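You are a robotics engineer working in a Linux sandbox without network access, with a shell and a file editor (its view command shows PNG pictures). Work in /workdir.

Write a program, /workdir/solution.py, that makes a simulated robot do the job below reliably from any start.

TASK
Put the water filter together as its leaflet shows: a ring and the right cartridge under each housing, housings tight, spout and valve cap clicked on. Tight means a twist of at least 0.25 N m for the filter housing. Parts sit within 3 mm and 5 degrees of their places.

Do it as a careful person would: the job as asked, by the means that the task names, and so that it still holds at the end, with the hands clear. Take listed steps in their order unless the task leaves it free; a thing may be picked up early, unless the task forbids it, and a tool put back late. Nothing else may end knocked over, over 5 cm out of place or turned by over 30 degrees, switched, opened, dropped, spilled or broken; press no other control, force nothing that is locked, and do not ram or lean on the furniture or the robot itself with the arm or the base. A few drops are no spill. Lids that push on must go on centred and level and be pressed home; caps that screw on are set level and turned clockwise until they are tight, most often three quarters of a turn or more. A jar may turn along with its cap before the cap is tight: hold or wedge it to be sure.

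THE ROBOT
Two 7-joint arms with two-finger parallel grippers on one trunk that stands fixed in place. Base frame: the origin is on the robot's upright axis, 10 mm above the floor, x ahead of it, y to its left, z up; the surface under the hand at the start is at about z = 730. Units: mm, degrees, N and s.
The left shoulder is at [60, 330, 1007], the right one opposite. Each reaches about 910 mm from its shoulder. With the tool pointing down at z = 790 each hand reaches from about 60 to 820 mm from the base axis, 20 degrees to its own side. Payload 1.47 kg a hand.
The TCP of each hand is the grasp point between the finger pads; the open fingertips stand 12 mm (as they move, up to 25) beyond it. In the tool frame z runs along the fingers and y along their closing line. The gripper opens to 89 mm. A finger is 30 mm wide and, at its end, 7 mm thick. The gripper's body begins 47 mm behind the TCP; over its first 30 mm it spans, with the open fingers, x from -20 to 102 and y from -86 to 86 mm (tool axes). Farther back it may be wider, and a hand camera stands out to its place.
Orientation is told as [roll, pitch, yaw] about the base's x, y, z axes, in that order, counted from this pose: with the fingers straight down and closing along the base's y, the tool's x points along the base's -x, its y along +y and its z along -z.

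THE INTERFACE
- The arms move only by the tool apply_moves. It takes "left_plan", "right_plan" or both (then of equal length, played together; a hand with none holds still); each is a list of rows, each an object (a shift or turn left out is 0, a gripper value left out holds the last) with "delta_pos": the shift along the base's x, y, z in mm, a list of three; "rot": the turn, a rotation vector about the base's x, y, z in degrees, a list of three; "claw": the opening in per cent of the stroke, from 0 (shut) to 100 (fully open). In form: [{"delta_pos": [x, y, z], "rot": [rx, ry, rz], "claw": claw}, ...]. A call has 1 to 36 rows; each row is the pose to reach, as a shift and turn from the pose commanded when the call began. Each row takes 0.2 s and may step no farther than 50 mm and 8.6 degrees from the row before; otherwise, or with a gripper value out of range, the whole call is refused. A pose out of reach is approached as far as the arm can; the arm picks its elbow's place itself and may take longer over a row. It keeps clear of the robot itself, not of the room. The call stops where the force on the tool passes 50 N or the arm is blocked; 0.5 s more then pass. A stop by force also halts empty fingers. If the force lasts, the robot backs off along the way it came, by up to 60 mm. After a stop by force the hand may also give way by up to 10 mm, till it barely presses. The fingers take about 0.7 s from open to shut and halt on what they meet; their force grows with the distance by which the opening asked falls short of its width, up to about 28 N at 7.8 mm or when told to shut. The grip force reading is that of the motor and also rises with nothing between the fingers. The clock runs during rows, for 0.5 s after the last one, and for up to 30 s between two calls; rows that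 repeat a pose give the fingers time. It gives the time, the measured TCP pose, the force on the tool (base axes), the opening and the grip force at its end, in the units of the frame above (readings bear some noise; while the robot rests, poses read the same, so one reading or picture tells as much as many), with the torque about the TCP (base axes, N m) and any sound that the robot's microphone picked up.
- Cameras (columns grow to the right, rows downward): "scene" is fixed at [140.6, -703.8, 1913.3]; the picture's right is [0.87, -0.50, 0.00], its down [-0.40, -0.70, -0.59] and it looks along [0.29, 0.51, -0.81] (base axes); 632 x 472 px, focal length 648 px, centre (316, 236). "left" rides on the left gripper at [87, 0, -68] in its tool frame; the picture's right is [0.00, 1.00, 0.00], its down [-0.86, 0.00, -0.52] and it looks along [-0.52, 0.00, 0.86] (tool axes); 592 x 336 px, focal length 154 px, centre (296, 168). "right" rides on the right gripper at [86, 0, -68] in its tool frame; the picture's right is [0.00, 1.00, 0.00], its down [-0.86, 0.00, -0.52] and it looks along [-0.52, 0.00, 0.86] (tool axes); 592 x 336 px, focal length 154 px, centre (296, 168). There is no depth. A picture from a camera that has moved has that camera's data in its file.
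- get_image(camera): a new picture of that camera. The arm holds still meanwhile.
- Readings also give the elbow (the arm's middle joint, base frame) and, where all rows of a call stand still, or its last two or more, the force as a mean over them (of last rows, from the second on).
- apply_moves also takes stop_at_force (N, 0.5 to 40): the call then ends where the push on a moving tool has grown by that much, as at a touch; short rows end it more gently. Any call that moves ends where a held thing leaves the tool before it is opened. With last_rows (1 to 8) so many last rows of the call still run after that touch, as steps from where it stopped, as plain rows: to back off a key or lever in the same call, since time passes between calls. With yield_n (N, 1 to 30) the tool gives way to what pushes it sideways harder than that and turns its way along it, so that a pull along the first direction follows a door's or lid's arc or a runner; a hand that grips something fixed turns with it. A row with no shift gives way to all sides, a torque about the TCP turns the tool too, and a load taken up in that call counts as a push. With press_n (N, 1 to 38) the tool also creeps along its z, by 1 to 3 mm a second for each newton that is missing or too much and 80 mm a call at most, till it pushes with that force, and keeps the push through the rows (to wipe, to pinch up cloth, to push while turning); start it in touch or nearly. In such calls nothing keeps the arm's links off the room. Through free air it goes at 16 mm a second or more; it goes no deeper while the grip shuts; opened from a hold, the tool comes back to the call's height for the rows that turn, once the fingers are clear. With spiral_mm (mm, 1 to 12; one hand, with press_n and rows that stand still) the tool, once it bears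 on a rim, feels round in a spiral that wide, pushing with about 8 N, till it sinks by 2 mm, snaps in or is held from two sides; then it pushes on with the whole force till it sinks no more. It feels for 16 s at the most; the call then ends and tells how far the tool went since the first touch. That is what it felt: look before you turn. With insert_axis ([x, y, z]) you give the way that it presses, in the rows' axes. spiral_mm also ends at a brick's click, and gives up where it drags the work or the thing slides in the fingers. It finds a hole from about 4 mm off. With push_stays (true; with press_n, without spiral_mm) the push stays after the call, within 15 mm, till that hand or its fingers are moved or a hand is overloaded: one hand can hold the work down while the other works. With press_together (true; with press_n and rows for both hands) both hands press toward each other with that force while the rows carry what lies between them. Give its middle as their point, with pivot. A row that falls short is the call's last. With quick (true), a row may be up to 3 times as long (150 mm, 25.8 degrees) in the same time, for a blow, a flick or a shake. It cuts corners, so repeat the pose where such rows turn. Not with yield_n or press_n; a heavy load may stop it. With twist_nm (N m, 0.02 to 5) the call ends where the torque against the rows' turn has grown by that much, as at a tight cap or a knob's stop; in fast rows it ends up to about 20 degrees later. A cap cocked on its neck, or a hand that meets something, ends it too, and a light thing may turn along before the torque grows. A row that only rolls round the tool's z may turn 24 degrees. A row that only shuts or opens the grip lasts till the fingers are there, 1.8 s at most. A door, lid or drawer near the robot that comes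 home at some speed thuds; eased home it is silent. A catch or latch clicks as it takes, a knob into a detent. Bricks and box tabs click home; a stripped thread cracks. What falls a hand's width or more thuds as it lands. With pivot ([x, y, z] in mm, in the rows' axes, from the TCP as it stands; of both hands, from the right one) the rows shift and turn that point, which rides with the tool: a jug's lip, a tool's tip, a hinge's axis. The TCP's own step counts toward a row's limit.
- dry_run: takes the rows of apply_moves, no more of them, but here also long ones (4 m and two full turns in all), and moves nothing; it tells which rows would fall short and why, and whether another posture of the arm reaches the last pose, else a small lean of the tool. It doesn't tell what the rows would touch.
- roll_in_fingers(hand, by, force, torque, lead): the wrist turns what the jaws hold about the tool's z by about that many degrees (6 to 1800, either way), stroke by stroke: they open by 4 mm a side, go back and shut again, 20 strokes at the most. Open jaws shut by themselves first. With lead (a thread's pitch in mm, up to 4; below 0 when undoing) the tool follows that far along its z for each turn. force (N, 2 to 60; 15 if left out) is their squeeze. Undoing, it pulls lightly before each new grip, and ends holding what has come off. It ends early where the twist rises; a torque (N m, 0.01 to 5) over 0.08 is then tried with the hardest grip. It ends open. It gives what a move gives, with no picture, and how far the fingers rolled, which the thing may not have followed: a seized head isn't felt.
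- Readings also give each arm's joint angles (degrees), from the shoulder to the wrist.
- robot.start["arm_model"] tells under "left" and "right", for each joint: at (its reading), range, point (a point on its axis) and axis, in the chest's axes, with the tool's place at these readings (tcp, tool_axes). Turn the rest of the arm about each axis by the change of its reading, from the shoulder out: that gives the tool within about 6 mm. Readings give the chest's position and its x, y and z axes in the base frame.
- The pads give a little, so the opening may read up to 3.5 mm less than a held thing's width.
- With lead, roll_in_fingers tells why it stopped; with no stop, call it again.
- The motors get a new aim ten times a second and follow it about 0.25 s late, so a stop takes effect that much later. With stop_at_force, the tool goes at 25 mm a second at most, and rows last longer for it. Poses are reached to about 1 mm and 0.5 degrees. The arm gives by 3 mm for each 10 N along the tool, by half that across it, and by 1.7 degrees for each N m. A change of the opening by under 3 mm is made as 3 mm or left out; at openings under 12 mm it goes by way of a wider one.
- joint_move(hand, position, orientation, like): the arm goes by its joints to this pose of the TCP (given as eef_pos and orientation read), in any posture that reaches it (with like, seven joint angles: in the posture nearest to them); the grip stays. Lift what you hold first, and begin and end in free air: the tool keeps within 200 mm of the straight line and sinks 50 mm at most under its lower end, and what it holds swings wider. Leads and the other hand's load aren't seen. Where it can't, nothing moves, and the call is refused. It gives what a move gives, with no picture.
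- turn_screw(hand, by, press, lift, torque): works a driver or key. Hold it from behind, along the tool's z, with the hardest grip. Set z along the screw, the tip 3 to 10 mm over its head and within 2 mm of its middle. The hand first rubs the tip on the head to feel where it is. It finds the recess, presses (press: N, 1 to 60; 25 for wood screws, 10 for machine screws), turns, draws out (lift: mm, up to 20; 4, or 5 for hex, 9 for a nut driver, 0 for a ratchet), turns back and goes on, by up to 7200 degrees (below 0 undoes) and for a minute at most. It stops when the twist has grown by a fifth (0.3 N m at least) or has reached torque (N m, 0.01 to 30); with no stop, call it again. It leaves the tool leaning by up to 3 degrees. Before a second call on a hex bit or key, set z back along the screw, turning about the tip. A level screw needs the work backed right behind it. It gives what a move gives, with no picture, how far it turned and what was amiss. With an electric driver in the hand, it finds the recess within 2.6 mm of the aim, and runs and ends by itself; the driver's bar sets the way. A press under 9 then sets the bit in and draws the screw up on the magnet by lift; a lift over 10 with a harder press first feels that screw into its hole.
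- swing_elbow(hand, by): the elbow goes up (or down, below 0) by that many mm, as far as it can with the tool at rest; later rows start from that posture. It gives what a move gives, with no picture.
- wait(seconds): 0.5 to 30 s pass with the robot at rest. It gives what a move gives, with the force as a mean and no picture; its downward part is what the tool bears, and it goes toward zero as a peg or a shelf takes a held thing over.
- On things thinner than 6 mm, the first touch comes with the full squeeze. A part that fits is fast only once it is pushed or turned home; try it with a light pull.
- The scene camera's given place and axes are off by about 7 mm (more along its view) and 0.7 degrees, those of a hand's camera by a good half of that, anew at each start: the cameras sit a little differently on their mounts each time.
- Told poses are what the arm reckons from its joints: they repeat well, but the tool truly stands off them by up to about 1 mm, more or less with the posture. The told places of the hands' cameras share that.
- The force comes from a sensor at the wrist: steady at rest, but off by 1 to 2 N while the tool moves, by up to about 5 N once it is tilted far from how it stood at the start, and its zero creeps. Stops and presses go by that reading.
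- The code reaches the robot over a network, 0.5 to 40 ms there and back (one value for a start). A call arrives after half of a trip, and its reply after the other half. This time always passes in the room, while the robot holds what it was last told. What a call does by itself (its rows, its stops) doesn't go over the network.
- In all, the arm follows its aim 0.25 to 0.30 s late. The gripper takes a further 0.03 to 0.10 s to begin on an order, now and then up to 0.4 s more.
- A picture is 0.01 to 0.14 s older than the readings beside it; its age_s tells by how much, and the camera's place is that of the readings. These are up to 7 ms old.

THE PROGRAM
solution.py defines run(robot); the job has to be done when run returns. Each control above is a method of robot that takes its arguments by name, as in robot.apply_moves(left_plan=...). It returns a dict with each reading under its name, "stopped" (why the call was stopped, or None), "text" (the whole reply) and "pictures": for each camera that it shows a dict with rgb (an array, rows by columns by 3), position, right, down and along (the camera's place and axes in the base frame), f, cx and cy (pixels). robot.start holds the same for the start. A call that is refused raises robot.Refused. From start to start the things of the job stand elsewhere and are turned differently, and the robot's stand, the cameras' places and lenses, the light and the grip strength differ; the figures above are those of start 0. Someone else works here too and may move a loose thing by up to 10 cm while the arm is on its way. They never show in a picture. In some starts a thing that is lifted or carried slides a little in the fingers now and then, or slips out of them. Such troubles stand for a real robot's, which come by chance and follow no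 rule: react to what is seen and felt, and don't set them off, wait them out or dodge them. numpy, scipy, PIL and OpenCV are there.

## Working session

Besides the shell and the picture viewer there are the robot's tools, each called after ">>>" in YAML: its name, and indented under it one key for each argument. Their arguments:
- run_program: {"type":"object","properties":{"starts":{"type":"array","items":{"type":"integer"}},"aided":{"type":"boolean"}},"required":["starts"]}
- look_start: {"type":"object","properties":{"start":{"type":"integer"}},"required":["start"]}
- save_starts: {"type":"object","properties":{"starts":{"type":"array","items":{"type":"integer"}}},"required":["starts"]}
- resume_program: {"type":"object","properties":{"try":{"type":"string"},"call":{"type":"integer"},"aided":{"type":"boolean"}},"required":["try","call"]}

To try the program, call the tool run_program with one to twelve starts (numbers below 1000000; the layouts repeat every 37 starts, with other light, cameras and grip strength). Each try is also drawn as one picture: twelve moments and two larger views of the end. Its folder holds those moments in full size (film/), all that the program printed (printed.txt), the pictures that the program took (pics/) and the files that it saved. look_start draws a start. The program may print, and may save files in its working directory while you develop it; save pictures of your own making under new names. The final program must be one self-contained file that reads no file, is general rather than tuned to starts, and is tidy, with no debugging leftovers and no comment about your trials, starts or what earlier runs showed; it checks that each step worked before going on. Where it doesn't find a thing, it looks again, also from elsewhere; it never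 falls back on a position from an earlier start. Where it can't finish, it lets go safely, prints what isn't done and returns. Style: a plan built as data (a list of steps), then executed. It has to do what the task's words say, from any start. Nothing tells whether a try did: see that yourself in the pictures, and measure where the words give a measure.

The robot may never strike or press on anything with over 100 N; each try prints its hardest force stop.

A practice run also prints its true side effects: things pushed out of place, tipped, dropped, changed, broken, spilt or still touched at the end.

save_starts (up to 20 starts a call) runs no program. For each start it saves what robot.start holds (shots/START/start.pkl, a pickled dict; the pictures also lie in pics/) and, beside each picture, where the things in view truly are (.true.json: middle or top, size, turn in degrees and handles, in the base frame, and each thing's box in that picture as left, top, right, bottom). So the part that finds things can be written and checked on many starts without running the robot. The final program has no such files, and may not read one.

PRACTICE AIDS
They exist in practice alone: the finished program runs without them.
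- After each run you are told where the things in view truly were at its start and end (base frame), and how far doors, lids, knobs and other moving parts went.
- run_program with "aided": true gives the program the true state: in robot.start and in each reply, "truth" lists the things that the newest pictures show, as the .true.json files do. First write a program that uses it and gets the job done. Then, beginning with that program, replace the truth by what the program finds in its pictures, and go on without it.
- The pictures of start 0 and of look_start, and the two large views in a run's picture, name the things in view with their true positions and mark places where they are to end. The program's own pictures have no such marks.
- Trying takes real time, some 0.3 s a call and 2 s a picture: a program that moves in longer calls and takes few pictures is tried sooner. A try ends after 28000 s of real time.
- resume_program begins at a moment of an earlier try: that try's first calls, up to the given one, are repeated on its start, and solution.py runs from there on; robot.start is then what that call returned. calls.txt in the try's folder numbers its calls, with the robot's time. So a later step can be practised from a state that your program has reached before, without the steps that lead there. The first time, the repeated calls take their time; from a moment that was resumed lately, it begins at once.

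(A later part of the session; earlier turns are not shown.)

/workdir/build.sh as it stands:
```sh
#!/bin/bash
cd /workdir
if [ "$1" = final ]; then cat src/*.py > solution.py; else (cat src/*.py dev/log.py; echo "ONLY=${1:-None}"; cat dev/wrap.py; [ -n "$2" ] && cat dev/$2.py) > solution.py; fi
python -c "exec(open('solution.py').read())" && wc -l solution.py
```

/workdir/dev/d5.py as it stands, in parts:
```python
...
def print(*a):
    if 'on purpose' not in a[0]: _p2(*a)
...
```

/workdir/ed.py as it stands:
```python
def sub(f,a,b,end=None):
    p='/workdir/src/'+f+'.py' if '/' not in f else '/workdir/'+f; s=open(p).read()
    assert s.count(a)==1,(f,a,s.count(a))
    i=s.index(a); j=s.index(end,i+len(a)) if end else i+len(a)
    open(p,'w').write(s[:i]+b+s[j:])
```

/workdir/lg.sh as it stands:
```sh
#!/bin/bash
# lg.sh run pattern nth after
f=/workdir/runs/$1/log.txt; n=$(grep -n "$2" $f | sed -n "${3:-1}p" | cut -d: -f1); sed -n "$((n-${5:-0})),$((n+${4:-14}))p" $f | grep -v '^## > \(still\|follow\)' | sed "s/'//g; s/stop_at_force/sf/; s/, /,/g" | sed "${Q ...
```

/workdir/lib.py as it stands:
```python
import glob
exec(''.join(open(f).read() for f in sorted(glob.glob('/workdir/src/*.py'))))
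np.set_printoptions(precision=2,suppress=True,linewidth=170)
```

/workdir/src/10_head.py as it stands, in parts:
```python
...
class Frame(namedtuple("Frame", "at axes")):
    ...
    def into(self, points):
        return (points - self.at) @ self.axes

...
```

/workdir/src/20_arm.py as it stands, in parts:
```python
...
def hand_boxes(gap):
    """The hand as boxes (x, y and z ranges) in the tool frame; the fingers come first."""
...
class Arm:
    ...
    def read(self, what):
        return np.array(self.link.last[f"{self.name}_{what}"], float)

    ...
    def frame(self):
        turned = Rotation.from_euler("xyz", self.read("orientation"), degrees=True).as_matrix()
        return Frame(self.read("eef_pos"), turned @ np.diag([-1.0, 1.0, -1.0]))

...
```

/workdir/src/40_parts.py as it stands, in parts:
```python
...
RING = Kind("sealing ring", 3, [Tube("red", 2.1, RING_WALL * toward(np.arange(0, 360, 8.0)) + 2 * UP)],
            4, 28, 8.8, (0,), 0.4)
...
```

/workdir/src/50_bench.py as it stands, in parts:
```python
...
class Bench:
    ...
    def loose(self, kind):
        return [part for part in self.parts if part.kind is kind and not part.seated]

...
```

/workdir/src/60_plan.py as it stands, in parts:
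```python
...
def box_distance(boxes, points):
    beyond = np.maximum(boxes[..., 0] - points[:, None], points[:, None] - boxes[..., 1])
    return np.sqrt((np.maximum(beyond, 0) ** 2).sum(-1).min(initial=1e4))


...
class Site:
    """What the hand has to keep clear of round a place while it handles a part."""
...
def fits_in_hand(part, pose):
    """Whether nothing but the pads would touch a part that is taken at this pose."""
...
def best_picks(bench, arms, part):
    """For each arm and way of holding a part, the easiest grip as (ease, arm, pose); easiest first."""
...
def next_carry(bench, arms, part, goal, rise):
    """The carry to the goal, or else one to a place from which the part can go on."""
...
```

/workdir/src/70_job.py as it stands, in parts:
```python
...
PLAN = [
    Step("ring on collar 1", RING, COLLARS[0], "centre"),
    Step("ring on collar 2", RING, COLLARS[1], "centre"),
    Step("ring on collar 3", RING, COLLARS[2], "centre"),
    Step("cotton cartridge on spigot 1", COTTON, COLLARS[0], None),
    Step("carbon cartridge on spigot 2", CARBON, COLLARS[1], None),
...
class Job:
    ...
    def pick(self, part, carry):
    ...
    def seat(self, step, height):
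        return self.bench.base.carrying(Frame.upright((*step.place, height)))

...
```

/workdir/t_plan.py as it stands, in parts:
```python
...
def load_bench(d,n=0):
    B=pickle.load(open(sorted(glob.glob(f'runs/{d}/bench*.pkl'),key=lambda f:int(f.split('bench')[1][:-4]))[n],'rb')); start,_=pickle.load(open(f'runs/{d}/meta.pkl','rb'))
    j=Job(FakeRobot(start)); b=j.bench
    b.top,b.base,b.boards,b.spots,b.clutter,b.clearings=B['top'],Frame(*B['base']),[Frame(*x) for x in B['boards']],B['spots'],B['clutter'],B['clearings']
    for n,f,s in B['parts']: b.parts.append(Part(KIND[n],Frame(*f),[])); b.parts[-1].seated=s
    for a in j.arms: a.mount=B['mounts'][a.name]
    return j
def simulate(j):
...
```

```bash
cd /workdir && cat src/50_bench.py; grep -n "balked" -B2 -A8 src/20_arm.py | sed -n 1,70p
```

```text
# ---------------------------------------------------------------- what is on the bench

COLLARS, VALVE, SOCKET = [(-85.0, 0.0), (0.0, 0.0), (85.0, 0.0)], (168.7, -26.0), (168.7, 26.0)    # on the base
RING_RESTS, HOLDER = [(-90.0, 40.0), (0.0, 40.0), (90.0, 40.0)], (89.5, -45.0)                  # on the seal board
SPOUT_SAG = 1.0         # how far the spout leans in its holder
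LEAST_PERCHED = 0.19    # the score that will do for a part in a place that is made for it
INLET = (-136.0, 0.0, 16.0)
FITTINGS = np.concatenate(
    [Drum("white", radius, 32, top).surface + (*place, 0) for place, radius, top in
     [(c, 22, 46) for c in COLLARS] + [(c, 5.5, 56) for c in COLLARS] + [(VALVE, 5, 46), (SOCKET, 11, 52)]]
    + [22 * toward(np.arange(0, 360, 10.0)) + (*collar, 46) for collar in COLLARS]
    + [grid(np.arange(-130, 211, 10), np.arange(-50, 51, 10), 32).reshape(-1, 3)])
STANDS = np.concatenate([Drum("teal", 9, 8, 28).surface + (*HOLDER, 0)] + [
    grid(x + np.arange(-32, 33, 4), y + np.array([-13, -9, 9, 13]), 12.5).reshape(-1, 3) for x, y in RING_RESTS])
LANDMARKS = {RING: RING.shapes[0], HOUSING: HOUSING.shapes[1], **{kind: kind.features[1] for kind in CARTRIDGES}}
CELL = 5.0
XS, YS = np.arange(200, 1000, CELL), np.arange(-850, 750, CELL)


def grown(mask, distance):
    return CELL * ndimage.distance_transform_edt(~mask) <= distance


def sliding(shift, turn):
    """The spread of a fit for something that stays flat on the bench."""
    return [shift, shift, 0.01, 0.001, 0.001, turn]


class Part:
    def __init__(self, kind, frame, views):
        self.kind, self.frame, self.seated = kind, frame, False
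        self.views = views      # those that show it where it is now
        self.confirmed = False  # whether it has been sought again, and found in the same place

    @property
    def middle(self):
        return self.frame.out(self.kind.middle)

    @property
    def is_toppled(self):
        return self.frame.tilt > (20 if self.kind is RING else 45)


class Bench:
    """The base, the boards, the parts, and a mound over everything else that stands there."""

    def __init__(self):
        self.top, self.base, self.boards, self.parts = 740.0, None, [], []
        self.spots = self.clutter = self.clearings = None

    def find_slabs(self, views):
        base = find_slab(views, BASE, self.top, XS, YS, range(0, 180, 4))
        boards = []
        while len(boards) < 2 and None not in boards:
            boards.append(find_slab(views, BOARD, self.top, XS, YS, range(-88, 92, 4), boards))
        if None in (base, *boards):
            raise Trouble("the base or a board is not in sight")
        self.base, self.boards = base, boards

    def orient_slabs(self, views):
        """Turn the base's frame so that its dark fittings and its blue inlet fit, and put the seal board first."""
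        def whiteness(base):
            patch = grid(np.arange(-6, 7, 3), np.arange(-6, 7, 3), 0)
            points = base.out([patch + (*VALVE, 35), patch + (*SOCKET, 50)])
            return evidence(views, "shade", points).mean() - 0.3 * evidence(views, "blue", base.out([INLET]))[0]

        def rings_on(board):
            points = np.concatenate([RING.surface + (*rest, 16) for rest in RING_RESTS])
            return evidence(views, "red", board.out(points)).mean()

        self.base = min(self.base, reverse(BASE, self.base), key=whiteness)
        self.boards = sorted((max(board, reverse(BOARD, board), key=rings_on) for board in self.boards),
                             key=rings_on, reverse=True)

    def move_slab(self, slab, old, new):
        """Move all that stands on a slab along with it."""
        for part in self.parts:
            if slab.outside(old.into(part.frame.at)) < 0:
                part.frame, part.views = new.carrying(part.frame.seen_from(old)), []
        return new

    def fit_slab(self, slab, frame, views, shift, turn):
        for view in views:
            view.cover(self.parts)
        return refine([slab], frame, views, frame, sliding(shift, turn), (12, 7, 4, 2))

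    def follow_base(self, views, unsettled=None, trust=1.0):
        """Fit the base and the parts that have settled on it to views, for it slides a little in the work.

        trust is the share of a small shift that is believed, which is less for a view from far above.
        """
        base, share = self.fit_slab(BASE, self.base, views, 1.5, 1)
        if share < 0.25:
            raise Lost("the base is not where it was")
        landmarks = [Shifted(LANDMARKS[part.kind], self.base.into(part.frame.at)) for part in self.parts
                     if part.seated and part is not unsettled and part.kind in LANDMARKS]
        base, _ = refine([BASE, *landmarks], base, views, base, sliding(1.5, 1), (4, 3, 2))
        if flat_distance(base.at, self.base.at) < 6:
            base = self.base.nudged(trust * np.array([*base.at - self.base.at, 0, 0, wrap(base.yaw - self.base.yaw)]))
        self.base = self.move_slab(BASE, self.base, base)

    def seek_slab(self, slab, old, views):
        """The best fit of a slab within a hand's length of where it was, and its share."""
        xs, ys = (np.arange(-300, 301, CELL) + centre for centre in old.out(slab.middle)[:2])
        new = find_slab(views, slab, self.top, xs, ys, old.yaw + np.arange(-40, 41, 4), within=120) or old
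        return max((self.fit_slab(slab, frame, views, 9, 5) for frame in (old, new)), key=lambda fit: fit[1])

    def follow_boards(self, views):
        """Follow a board where close views show that it has slid."""
        for i, old in enumerate(self.boards):
            if flat_distance(old.at, views[0].tool.at) < 220:
                new, share = self.fit_slab(BOARD, old, views, 4, 2)
                if share < 0.5:
                    new, share = self.seek_slab(BOARD, old, views)
                if share > 0.5 and flat_distance(new.out(BOARD.rim), old.out(BOARD.rim)).mean() > 2:
                    self.boards[i] = self.move_slab(BOARD, old, new)

    def follow_slabs(self, views):
        """Find the base and the boards again, near where they were."""
        self.base, *self.boards = (self.move_slab(slab, old, self.seek_slab(slab, old, views)[0])
                                   for slab, old in self.slabs())

    def slabs(self):
        return [(BASE, self.base)] + [(BOARD, board) for board in self.boards]

    def floor(self, points):
        """The height of the flat top under points."""
        heights = [slab.height * (slab.outside(frame.into(points)) < 0) for slab, frame in self.slabs()]
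        return self.top + np.max(heights, axis=0)

    def map_clutter(self, wood):
        cells = grid(XS, YS, self.top)
        known = self.floor(cells) > self.top
        for part in self.parts:
            known |= flat_distance(cells, part.middle) < (75 if part.is_toppled else 40)
        known = grown(known, 15)
        behind_edge = np.maximum.accumulate(~grown(wood < 0.35, 10), axis=0)
        other = ~grown(~grown((wood < 0.35) & ~known & behind_edge, 60), 60) & ~known
        depth = CELL * ndimage.distance_transform_edt(other)
        self.clutter = (cells + UP * np.minimum(25 + 1.8 * depth, 270)[..., None])[::3, ::3][other[::3, ::3]]
        taken = (wood < 0.35) | other | (self.floor(cells) > self.top) | grown(~behind_edge, 20)
        self.clearings = cells[::8, ::8][~grown(taken, 48)[::8, ::8]]

    def without(self, parts):
        bench = copy(self)
        bench.parts = [part for part in self.parts if part not in parts]
        return bench

    def loose(self, kind):
        return [part for part in self.parts if part.kind is kind and not part.seated]

    def lacks(self, kind):
        return kind.count - sum(part.kind is kind for part in self.parts)

    def clearings_near(self, point, ignoring):
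        clearings = self.clearings[self.room(self.clearings + 20 * UP, ignoring) > 45]
        return clearings[np.argsort(flat_distance(clearings, point))][:40]

    def room(self, points, ignoring=None):
        """The distance of points from the inlet and from all known parts but one."""
        return np.min([np.linalg.norm(points - self.base.out(INLET), axis=-1) - 12]
                      + [p.kind.distance(p.frame.into(points)) for p in self.parts if p is not ignoring], axis=0)

    def obstacles(self, ignoring):
        """Points on all known things but one part; the hand comes from above, so the spout's arch is filled in."""
        return np.concatenate([self.base.out(FITTINGS), self.boards[0].out(STANDS)]
                              + [board.out(BOARD.rim + BOARD.height * UP) for board in self.boards]
                              + [p.frame.out(p.kind.surface) - under * UP for p in self.parts if p is not ignoring
                                 for under in range(0, 101 if p.kind is SPOUT else 1, 33)])

    def perched(self, kind, views, spots, ignoring):
        """Fits of a spout in its holder or socket, and of a housing over a cartridge."""
        places = {SPOUT: [self.boards[0].out((*HOLDER, BOARD.height)), self.base.out((*SOCKET, 35))],
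                  HOUSING: [self.base.out((*collar, 42)) for collar in COLLARS]}.get(kind, [])
        others = [part for part in self.parts if part.kind is kind and part is not ignoring]
        for at in places:
            if flat_distance(spots, at).min() < 20 and all(flat_distance(at, part.frame.at) > 20 for part in others):
                seeds = [Frame(at, rotation(UP * yaw) @ rotation([0, SPOUT_SAG, 0])) for yaw in range(0, 360, 3)]
                upright = Frame.upright(at)
                yield climb(kind, seeds if kind is SPOUT else [upright], views, [0, 0, 0, 0, 0, 2], upright)

    def sightings(self, kind, views, spots, tries, ignoring=None):
        """The frames at which the views show a part of that kind that is not known already."""
        perched = sorted(self.perched(kind, views, spots, ignoring), key=lambda fit: -fit[1])
        sure = 0.3 if kind is SPOUT else LEAST_PERCHED
        yield from (frame for frame, score in perched if score > sure)
        spots = spots[self.room(spots + 10 * UP, ignoring) > 2] + 6 * UP * (kind is RING)
        for frame, score in search(kind, views, spots, tries):
            room = self.room(frame.out(kind.core), ignoring)
            is_new = np.median(room) > 3 if kind is RING else room.min() > 0
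            if score > kind.least_score and is_new and flat_distance(self.spots, frame.out(kind.middle)).min() < 12:
                yield self.settle(kind, frame, views)
        yield from (frame for frame, score in perched if LEAST_PERCHED < score <= sure)

    def take_stock(self, views):
        cells = grid(XS, YS, self.top)
        wood = evidence(views, "wood", cells)
        cells[..., 2] = self.floor(cells)
        on_bench = ~grown(~grown(~grown(wood < 0.35, 10) | (cells[..., 2] > self.top), 70), 70)
        self.spots = cells[::2, ::2][on_bench[::2, ::2]]
        self.parts = [part for part in self.parts if part.seated]
        for kind in (CERAMIC, CARBON, COTTON, HOUSING, RING, CAP, SPOUT):
            for _, frame in zip(range(self.lacks(kind)), self.sightings(kind, views, self.spots, 2 * kind.count + 3)):
                self.parts.append(Part(kind, frame, views))
        self.map_clutter(wood)

    def weighed_down(self, kind, ats, axes, views, margin):
        """The agreement of many poses of a spout, marked down for its height and for sinking into a top."""
        points = kind.surface @ axes.transpose(0, 2, 1) + ats[:, None]
        sunk = np.maximum(self.floor(points) + kind.radius - 1 - points[..., 2], 0).max(1)
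        return agreement(kind, ats, axes, views, margin) - 0.03 * sunk - 0.005 * points[..., 2].mean(1)

    def settle(self, kind, frame, views):
        """Fit a part finely; one that is about upright stands square on what is under it."""
        if kind is SPOUT and frame.tilt < 10:
            return climb(kind, [frame], views, [0.3, 0.3, 0, 0.3, 0.3, 2], Frame.upright(frame.at))[0]
        if kind is SPOUT:
            for spread in (5, 3, 1.5):
                frame, _ = climb(kind, [frame], views, [spread] * 6, measure=self.weighed_down)
            return frame
        middle = Frame.upright(frame.out(kind.middle))
        seeds = [frame]
        if kind is CAP:     # its outline is much the same however it lies
            seeds += [way.shifted(middle.at - way.out(kind.middle)) for way in resting(kind)[1:8]]
        free, _ = max((refine(kind.shapes, seed, views, middle, [5] * 3 + [15] * 3, (4, 3, 2), 0.45) for seed in seeds),
                      key=lambda fit: fit[1] + 0.06 * fit[0].axis[2] ** 8)
        if kind is CAP:
            free = hole_down(free, views)
        elif free.tilt > 120 and kind is not HOUSING:
            free = flipped(kind, free)
        slant = min(free.tilt, 180 - free.tilt)
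        if slant > 45:
            return free
        at = free.out(kind.middle) - kind.middle
        floors = self.floor(at + 9 * toward(np.arange(0, 360, 45.0)))
        floor = floors[np.argmin(abs(floors - at[2]))]
        on_floor = at[2] < floor + (4 if kind is RING or floor > self.top + 20 else 9)
        square = Frame.upright([*at[:2], floor if on_floor else at[2]])
        square, _ = refine(kind.shapes, flipped(kind, square) if free.tilt > 90 else square, views, square,
                           [5, 5, 0.01 if on_floor else 3] + [0.001] * 3, (4, 3, 2))
        leans = kind in (RING, CAP) or score_of(kind, free, views) > score_of(kind, square, views) + 0.08
        return free if leans and slant > (6 if kind is RING else 13) else square


51-        self.casts = []             # the bench's hue in each of its pictures
52-        self.idle = np.zeros(3)     # the force that was last read in free air
53:        self.balked = []            # the poses that it has failed to get to
54-        self.parked = True
55-
56-    def read(self, what):
57-        return np.array(self.link.last[f"{self.name}_{what}"], float)
58-
59-    @property
60-    def gap(self):
61-        return float(self.read("finger_gap"))
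--
139-
140-    def balk(self, pose, how):
141:        self.balked.append(pose)
142-        raise Balked(f"the {self.name} arm {how}")
143-
144-    def misgivings(self, pose):
145-        """How often the arm has failed to get to a pose like this one."""
146-        return sum(flat_distance(pose.at, other.at) < 100 and abs(wrap(pose.turn - other.turn)) < 25
147:                   and abs(pose.lean - other.lean) < 15 for other in self.balked)
148-
149-    def turn_between(self, start, end):
150-        """The turn from one pose to another that does not cross the end of the wrist's range."""
151-        before, after = self.posture(start), self.posture(end)
152-        rough = after.heading + after.roll - before.heading - before.roll
153-        return rough + wrap(end.turn - start.turn - rough)
154-
155-    def rows_to(self, poses, step, turn_step):
```

```bash
cd /workdir && export OMP_NUM_THREADS=1 && grep -n "def hand_boxes" -B8 -A16 src/*.py | cut -d- -f3- | head -50; grep -n "^RING" -A3 src/40_parts.py; python t_plan.py $(cat layouts.txt) > /tmp/plan_before.txt 2>&1; tail -5 /tmp/plan_before.txt | cut -c1-250
```

```text
Posture = namedtuple("Posture", "heading far near bend roll wrist elbow")


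def tip_length(gap):
    """How far the fingertips stand beyond the TCP: they swing on 55 mm links."""
    return np.sqrt(55.0 ** 2 - (gap / 2 - 8.9) ** 2) - 30.0


src/20_arm.py:18:def hand_boxes(gap):
    """The hand as boxes (x, y and z ranges) in the tool frame; the fingers come first."""
    half, tip = gap / 2, tip_length(gap)
    finger = [((-15, 15), (half, half + 8), (tip - 18, tip)),
              ((-15, 15), (half, half + 14), (tip - 38, tip - 18)),
              ((-15, 15), (half + 2, half + 24), (tip - 52, tip - 38)),
              ((-15, 15), (half / 2 + 8, half + 38), (-85, tip - 52))]
    boxes = [(x, sorted(side * np.array(y)), z) for x, y, z in finger for side in (1, -1)]
    knuckles = 68 + 0.4 * half
    return np.array(boxes + [((-22, 22), (-50, 50), (-75, -46)),
                             ((-15, 15), (half / 2 + 20, knuckles), (-85, -40)),
                             ((-15, 15), (-knuckles, -half / 2 - 20), (-85, -40)),
                             ((-60, 38), (-25, 25), (-125, -73)),
                             ((-38, 38), (-52, 52), (-150, -75)),
                             ((-42, 42), (-60, 60), (-180, -150)),
                             ((-50, 50), (-55, 55), (-290, -180)),
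                             ((68, 103), (-14, 14), (-90, -48))], float)
29:RING_WALL = 26.3
30:RING = Kind("sealing ring", 3, [Tube("red", 2.1, RING_WALL * toward(np.arange(0, 360, 8.0)) + 2 * UP)],
31-            4, 28, 8.8, (0,), 0.4)
32-CARTRIDGES = cartridge("cotton", "white"), cartridge("carbon", "black"), cartridge("ceramic", "orange")
33-COTTON, CARBON, CERAMIC = CARTRIDGES
Still running in the background as job /tmp/bash_jobs.1000/c024a9157e1b (pid 14046).
```

```bash
cd /workdir && cat t_plan.py | head -50; wc -l /tmp/plan_before.txt; tail -3 /tmp/plan_before.txt | cut -c1-200
```

```text
from lib import *; from data import *
import time,sys
exec(open('dev/wrap.py').read().split('\n')[0]); KIND={v:k for k,v in NAMES.items()}
def load_bench(d,n=0):
    B=pickle.load(open(sorted(glob.glob(f'runs/{d}/bench*.pkl'),key=lambda f:int(f.split('bench')[1][:-4]))[n],'rb')); start,_=pickle.load(open(f'runs/{d}/meta.pkl','rb'))
    j=Job(FakeRobot(start)); b=j.bench
    b.top,b.base,b.boards,b.spots,b.clutter,b.clearings=B['top'],Frame(*B['base']),[Frame(*x) for x in B['boards']],B['spots'],B['clutter'],B['clearings']
    for n,f,s in B['parts']: b.parts.append(Part(KIND[n],Frame(*f),[])); b.parts[-1].seated=s
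    for a in j.arms: a.mount=B['mounts'][a.name]
    return j
def simulate(j):
    b=j.bench; out=[]
    for step in PLAN:
        dp=DEPTHS[step.kind]; goal=j.seat(step,dp.rest)
        for k in range(4):
            options=[]
            for part in sorted(b.loose(step.kind),key=lambda p:p.frame.tilt):
                if part.frame.tilt<45 or not options:
                    c=next_carry(b,j.arms,part,goal,dp.hover-dp.rest); options+=[(c,part)] if c else []
            if not options: out.append(step.kind.name[:3]+' FAIL'); break
            c,part=max(options,key=lambda o:o[0].ease)
            out.append('%s %s%.0f%s %.0f'%(step.kind.name[:3],c.arm.name[0].upper(),c.pick.lean,'' if c.goal is goal else '>%.0f%s'%(c.place.lean,'rest' if c.goal.tilt<1 else 'LIE'),c.ease)+(' psi%.0f h%.0f'%(wrap(part.frame.yaw-c.pick.turn),part.frame.into(c.pick.at)[2]) if step.kind is SPOUT else ''))
            part.frame=c.goal
            if c.goal is goal: part.frame=j.seat(step,dp.home); part.seated=True; break
    return out
if __name__=='__main__':
    for d in sys.argv[1:]:
        d=d.split('/')[-1]; t=time.time(); j=load_bench(d); o=simulate(j); print(d[4:],len(j.bench.parts),'%.0fs'%(time.time()-t),'|'.join(o),flush=True)
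def setup(d,n=0):
    j=load_bench(d,n); start,M,arms,mk=views_of(d,globals())
    for a in j.arms: arms[a.name].mount=a.mount
    return j,j.bench,start,M,mk
def true_base(T,top=None):
    t=[t for t in T if 'base' in t['name']][0]; f=Frame.upright(t['centre'],t['yaw']); return Frame(f.out([-34,0,-28]),f.axes)
32 /tmp/plan_before.txt
start29 11 20s sea R0 10|sea R0 9|sea R0 9|cot L0 15|car L0 15|cer L0 15|hou L0 15|hou L0 15|hou L-30>61rest 7|hou L0 15|val R0 9|spo R0 15 psi-180 h135
start30 11 20s sea R0 9|sea R0 9|sea R0 9|cot L0 15|car L0 15|cer L0 15|hou L0 15|hou L0 15|hou L42>-51rest 6|hou R0 15|val R-15 13|spo R0 14 psi-180 h135
start31 11 16s sea R0 10|sea R0 9|sea R0 8|cot L0 15|car L0 15|cer R0 15|hou L0 15|hou L0 15|hou L0 15|val R0 13|spo R0 15 psi180 h135
```

```bash
cd /workdir && sleep 100; cat > e1.py <<'EOF'
from ed import sub
sub('60_plan', '''    def passes(self, pose, gap, load):''', '''    def pinches(self, pose, gap):
        """Whether fingers that shut to this gap would catch something besides the part."""
        return box_distance(hand_boxes(gap)[:4], pose.frame.into(self.things)) < 0.5

    def passes(self, pose, gap, load):''')
sub('60_plan', '''        if ease is not None and ease - 0.4 * key[0] > best.get((arm, key), (-99,))[0] and fits_in_hand(part, pose):
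            best[arm, key] = (ease - 0.4 * key[0], arm, pose)
''', '''        if ease is not None:
            ease -= 0.4 * key[0] + 6 * site.pinches(pose, kind.width)
            if ease > best.get((arm, key), (-99,))[0] and fits_in_hand(part, pose):
                best[arm, key] = (ease, arm, pose)
''')
EOF
python e1.py && export OMP_NUM_THREADS=1 && cat > t_r.py <<'EOF'
from t_plan import *
import glob
print(sorted(glob.glob('runs/033_start124/bench*.pkl')))
j=load_bench('033_start124',1); b=j.bench
for p in b.loose(RING):
    print(p.middle,p.frame.tilt)
    s=Site(b,p.middle,p)
    for e,a,pose in best_picks(b,j.arms,p)[:8]: print(round(e,1),a.name,pose.at.round(),pose.turn,pose.lean,s.pinches(pose,RING.width), box_distance(hand_boxes(8.8)[:4], pose.frame.into(s.things)))
EOF
python t_r.py; wc -l /tmp/plan_before.txt
```

```text
['runs/033_start124/bench135.pkl', 'runs/033_start124/bench162.pkl', 'runs/033_start124/bench190.pkl', 'runs/033_start124/bench217.pkl', 'runs/033_start124/bench40.pkl', 'runs/033_start124/bench62.pkl']
[ 644.71 -222.22  753.1 ] 4.182619578303747e-06
4.9 right [ 639. -200.  775.] 15.0 0 False 2.342753193283521
4.9 right [ 645. -246.  775.] 0.0 0 False 2.342758069030843
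3.7 right [ 670. -216.  776.] 285.0 28 False 2.1309972944499584
2.6 right [ 619. -222.  776.] 270.0 28 False 2.9982723672027745
2.0 left [ 620. -229.  776.] 285.0 28 False 2.4348041035844297
-4.6 left [ 667. -209.  776.] 300.0 28 True 0.12089357993063032
[ 578.94 -222.88  749.44] 9.821302521379675
4.9 right [ 559. -235.  775.] 300.0 0 False 2.6072234632966556
4.8 right [ 557. -229.  775.] 105.0 0 False 2.6716405574621476
4.8 right [ 556. -223.  775.] 90.0 0 False 2.4557808221423656
4.7 right [ 563. -239.  775.] 315.0 0 False 2.2681331430441887
2.7 right [ 554. -229.  777.] 105.0 28 False 3.1308087922910635
2.4 right [ 554. -229.  777.] 285.0 28 False 2.490397356059386
2.1 left [ 554. -229.  777.] 285.0 28 False 2.490397356059386
1.5 right [ 561. -241.  776.] 135.0 28 False 0.8463798297578258
[ 734.16 -212.    753.3 ] 4.517745487845102e-06
5.0 right [ 728. -189.  775.] 15.0 0 False 2.5385638600804086
4.9 right [ 718. -229.  775.] 315.0 0 False 2.5385668986019354
3.9 right [ 709. -219.  776.] 285.0 28 False 2.641866488752818
2.4 right [ 759. -205.  776.] 285.0 28 False 2.1586571814682536
37 /tmp/plan_before.txt
```

```bash
cd /workdir && cat > e1.py <<'EOF'
from ed import sub
sub('60_plan', '''        if ease is not None:
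            ease -= 0.4 * key[0] + 6 * site.pinches(pose, kind.width)
            if ease > best.get((arm, key), (-99,))[0] and fits_in_hand(part, pose):
                best[arm, key] = (ease, arm, pose)
''', '''        if ease is None or ease - 0.4 * key[0] <= best.get((arm, key), (-99,))[0]:
            continue
        if fits_in_hand(part, pose) and not site.pinches(pose, kind.width):
            best[arm, key] = (ease - 0.4 * key[0], arm, pose)
''')
EOF
python e1.py && export OMP_NUM_THREADS=1 && cat > t_r.py <<'EOF'
from t_plan import *
for n in (1,2,3,4):
    j=load_bench('033_start124',n); b=j.bench
    step=PLAN[2]; goal=j.seat(step,50)
    for p in b.loose(RING):
        c=next_carry(b,j.arms,p,goal,20)
        print(n,p.middle,round(p.frame.tilt),c.ease,c.arm.name,c.pick.at,c.pick.turn,c.pick.lean,c.goal is goal)
EOF
python t_r.py; (python t_plan.py $(head -c 100000 layouts.txt | tr ' ' '\n' | head -19) > /tmp/plan_a1.txt 2>&1 & python t_plan.py $(cat layouts.txt | tr ' ' '\n' | tail -n +20) > /tmp/plan_a2.txt 2>&1; wait); diff <(cut -d' ' -f1,4- /tmp/plan_before.txt) <(cat /tmp/plan_a1.txt /tmp/plan_a2.txt | cut -d' ' -f1,4-) | cut -c1-220
```

```text
1 [ 644.71 -222.22  753.1 ] 0 9.43599041827942 right [ 638.65 -199.62  774.6 ] 15.0 0 True
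1 [ 578.94 -222.88  749.44] 10 6.475686609178403 right [ 558.99 -234.55  774.87] 300.0 0 False
1 [ 734.16 -212.    753.3 ] 0 9.539006037722148 right [ 728.1  -189.39  774.8 ] 15.0 0 True
2 [ 581.27 -224.89  749.59] 10 9.708394472016408 right [ 581.55 -248.22  772.92] 0.0 0 True
3 [ 583.6  -224.83  749.74] 10 9.84826371578546 right [ 583.89 -248.16  773.11] 0.0 0 True
4 [ 584.55 -225.47  749.6 ] 10 10.00181703500115 right [ 584.82 -248.8   772.91] 0.0 0 True
5c5
< start4 sea L28 9|sea R28 9|sea R28 8|cot L0 15|car L0 15|cer L0 15|hou L0 15|hou L0 15|hou L-30>61rest 6|hou L0 15|val R0 14|spo R20 14 psi-180 h135
---
> start4 sea L28 9|sea R28 9|sea FAIL|cot L0 15|car L0 15|cer L0 15|hou L0 15|hou L0 15|hou L-30>61rest 6|hou L0 15|val R0 14|spo R20 14 psi-180 h135
```

```bash
cd /workdir && cat > e1.py <<'EOF'
from ed import sub
sub('60_plan', '''    def pinches(self, pose, gap):
        """Whether fingers that shut to this gap would catch something besides the part."""
        return box_distance(hand_boxes(gap)[:4], pose.frame.into(self.things)) < 0.5
''', '''    def pinches(self, pose):
        """Whether anything besides the part is between the fingertips."""
        return box_distance(hand_boxes(0)[:2], pose.frame.into(self.things)) < 0.5
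''')
sub('60_plan', '''        if ease is None or ease - 0.4 * key[0] <= best.get((arm, key), (-99,))[0]:
            continue
        if fits_in_hand(part, pose) and not site.pinches(pose, kind.width):
            best[arm, key] = (ease - 0.4 * key[0], arm, pose)
    return sorted(best.values(), key=lambda pick: -pick[0])
''', '''        if ease is None:
            continue
        best = makeshift if kind is RING and site.pinches(pose) else clean
        if ease - 0.4 * key[0] > best.get((arm, key), (-99,))[0] and fits_in_hand(part, pose):
            best[arm, key] = (ease - 0.4 * key[0], arm, pose)
    return sorted((clean or makeshift).values(), key=lambda pick: -pick[0])
''')
sub('60_plan', '''    kind, site, best = part.kind, Site(bench, part.middle, part), {}
''', '''    kind, site, clean, makeshift = part.kind, Site(bench, part.middle, part), {}, {}
''')
EOF
python e1.py && export OMP_NUM_THREADS=1 && python t_r.py; cat > t_r2.py <<'EOF'
from t_plan import *
import t_plan
del PLAN[3:]
for d in open('layouts.txt').read().split():
    d=d.split('/')[-1]; j=load_bench(d); print(d[4:],'|'.join(simulate(j)),flush=True)
EOF
python t_r2.py > /tmp/r2.txt; diff <(cut -d' ' -f1,4- /tmp/plan_before.txt | sed 's/|cot.*//') /tmp/r2.txt
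```

```text
1 [ 644.71 -222.22  753.1 ] 0 9.43599041827942 right [ 638.65 -199.62  774.6 ] 15.0 0 True
1 [ 578.94 -222.88  749.44] 10 8.44595612098325 right [ 579.15 -246.25  772.23] 0.0 0 True
1 [ 734.16 -212.    753.3 ] 0 9.539006037722148 right [ 728.1  -189.39  774.8 ] 15.0 0 True
2 [ 581.27 -224.89  749.59] 10 9.708394472016408 right [ 581.55 -248.22  772.92] 0.0 0 True
3 [ 583.6  -224.83  749.74] 10 9.84826371578546 right [ 583.89 -248.16  773.11] 0.0 0 True
4 [ 584.55 -225.47  749.6 ] 10 10.00181703500115 right [ 584.82 -248.8   772.91] 0.0 0 True
```

```bash
cd /workdir && W=150 ./lg.sh 033_start124 'pick sealing' 2 9 0; W=150 ./lg.sh 033_start124 'pick sealing' 3 9 0;  W=150 ./lg.sh 033_start124 'pick sealing' 1 12 0; grep -n "^BOARD" -A2 src/*.py
```

```text
## > pick sealing ring [ 734.2 -212.   753.3] ease 10.0 right lean 0/-0 roll 3/73 goal [663.3  44.  784.9]
63 t150 r 22  -> [728.1,-189.5,799.9] [-0.2,-0.3,-164.8] F[0.0,-0.1,-0.3] Tz0.01 g44.8/0.1 
64 pic right #21
## < still_there (True,0.97,)
65 t151 r 2  -> [728.6,-189.5,787.5] [0.2,0.1,-164.8] F[0.4,-0.5,-0.3] Tz0.0 g20.0/0.0 
66 t154 r 10 {sf: 3.0} -> [728.0,-189.1,776.9] [-0.2,-0.3,-165.3] F[0.2,-0.2,0.4] Tz-0.01 g20.0/0.1 ["STOP 10 (right hand): force
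67 t155 r 2  -> [728.1,-189.0,776.9] [-0.2,-0.3,-165.3] F[0.2,-0.1,0.2] Tz0.0 g20.0/0.1 
68 t156 r 1  -> [728.1,-189.0,776.9] [-0.2,-0.3,-165.3] F[0.4,0.0,0.1] Tz0.0 g9.6/27.8 
69 t158 r 7 {sf: 7.0} -> [728.6,-188.5,805.2] [-0.2,-0.3,-165.3] F[0.1,-0.3,0.2] Tz0.0 g9.6/27.6 
## > pick sealing ring [ 644.  -220.9  753.1] ease 10.2 right lean 0/-0 roll 2/10 goal [587.7   4.9 784.9]
82 t180 r 13  -> [638.4,-198.8,799.9] [0.3,-0.1,-165.1] F[0.1,-0.1,-0.2] Tz0.0 g45.2/0.1 
83 pic right #25
## < still_there (True,0.93,)
84 t181 r 2  -> [638.0,-199.3,787.1] [-0.1,0.3,-165.1] F[-0.4,-0.1,0.2] Tz0.0 g20.4/0.0 
85 t184 r 10 {sf: 3.0} -> [638.5,-199.2,776.8] [-0.1,0.2,-165.1] F[0.0,0.2,0.4] Tz0.0 g20.4/0.0 ["STOP 10 (right hand): force
86 t185 r 2  -> [638.6,-199.2,776.8] [-0.1,0.3,-165.1] F[0.1,0.1,0.0] Tz0.0 g20.4/0.1 
87 t186 r 1  -> [638.6,-199.2,776.7] [0.3,-0.1,-165.1] F[0.3,0.0,-0.3] Tz0.01 g9.2/28.8 
88 t188 r 7 {sf: 7.0} -> [638.5,-199.0,805.5] [-0.5,-0.1,-165.1] F[0.4,-0.2,-0.2] Tz0.0 g9.2/28.2 
## > pick sealing ring [ 557.1 -231.8  753.2] ease 9.5 left lean 28/28 roll -66/101 goal [663.3  44.  784.9]
41 t96 l 29  -> [583.2,-231.9,804.1] [-0.1,27.9,89.9] F[-0.3,-0.2,0.2] Tz0.04 g45.2/0.1 
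42 pic left #14
## < still_there (True,0.92,)
43 t97 l 2  -> [582.6,-231.2,791.1] [0.2,28.3,90.0] F[0.0,-0.1,0.1] Tz0.02 g19.2/0.1 
44 t100 l 11 {sf: 3.0} -> [583.9,-232.1,776.6] [-0.1,27.8,89.9] F[-0.1,0.4,0.4] Tz0.02 g19.2/0.0 
45 t101 l 1  -> [584.1,-232.2,776.9] [-0.2,27.9,89.9] F[0.7,0.3,2.2] Tz0.04 g5.2/26.5 
46 t103 l 7 {sf: 7.0} -> [583.2,-232.2,804.3] [-0.1,27.9,89.9] F[0.2,-0.1,-0.2] Tz-0.01 g5.2/26.6 
## < pick (([-12.2, 25.4, 22.4]),([ 26.8, -0.2,-50.6]))
## > insert 
47 t105 l 23  -> [592.4,-186.3,845.0] [0.2,27.8,111.1] F[-0.5,0.1,0.0] Tz0.05 g0.0/20.6 [STOP 5 (left hand): the held thing left the tool; the command
## PRINT ring on collar 1: the part has slipped out
src/30_view.py:240:BOARD = Slab("teal", -140.0, 140.0, 175.0, 8.0, 0.5)
src/30_view.py-241-
src/30_view.py-242-
```

```bash
cd /workdir && sed -i 's/pose.frame.into(self.things)) < 0.5/pose.frame.into(self.things)) < 1.5/' src/60_plan.py && export OMP_NUM_THREADS=1 && python t_r.py; python t_r2.py > /tmp/r2.txt; diff <(cut -d' ' -f1,4- /tmp/plan_before.txt | sed 's/|cot.*//') /tmp/r2.txt
```

```text
1 [ 644.71 -222.22  753.1 ] 0 9.43599041827942 right [ 638.65 -199.62  774.6 ] 15.0 0 True
1 [ 578.94 -222.88  749.44] 10 6.475686609178403 right [ 558.99 -234.55  774.87] 300.0 0 False
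1 [ 734.16 -212.    753.3 ] 0 9.539006037722148 right [ 728.1  -189.39  774.8 ] 15.0 0 True
2 [ 581.27 -224.89  749.59] 10 6.585895317423365 right [ 561.27 -236.46  775.01] 300.0 0 False
3 [ 583.6  -224.83  749.74] 10 8.608528085181593 right [ 583.31 -201.49  769.37] 0.0 0 True
4 [ 584.55 -225.47  749.6 ] 10 8.535189901982616 right [ 584.28 -202.13  769.28] 0.0 0 True
```

```bash
cd /workdir && ./build.sh
```

```text
2181 solution.py
```

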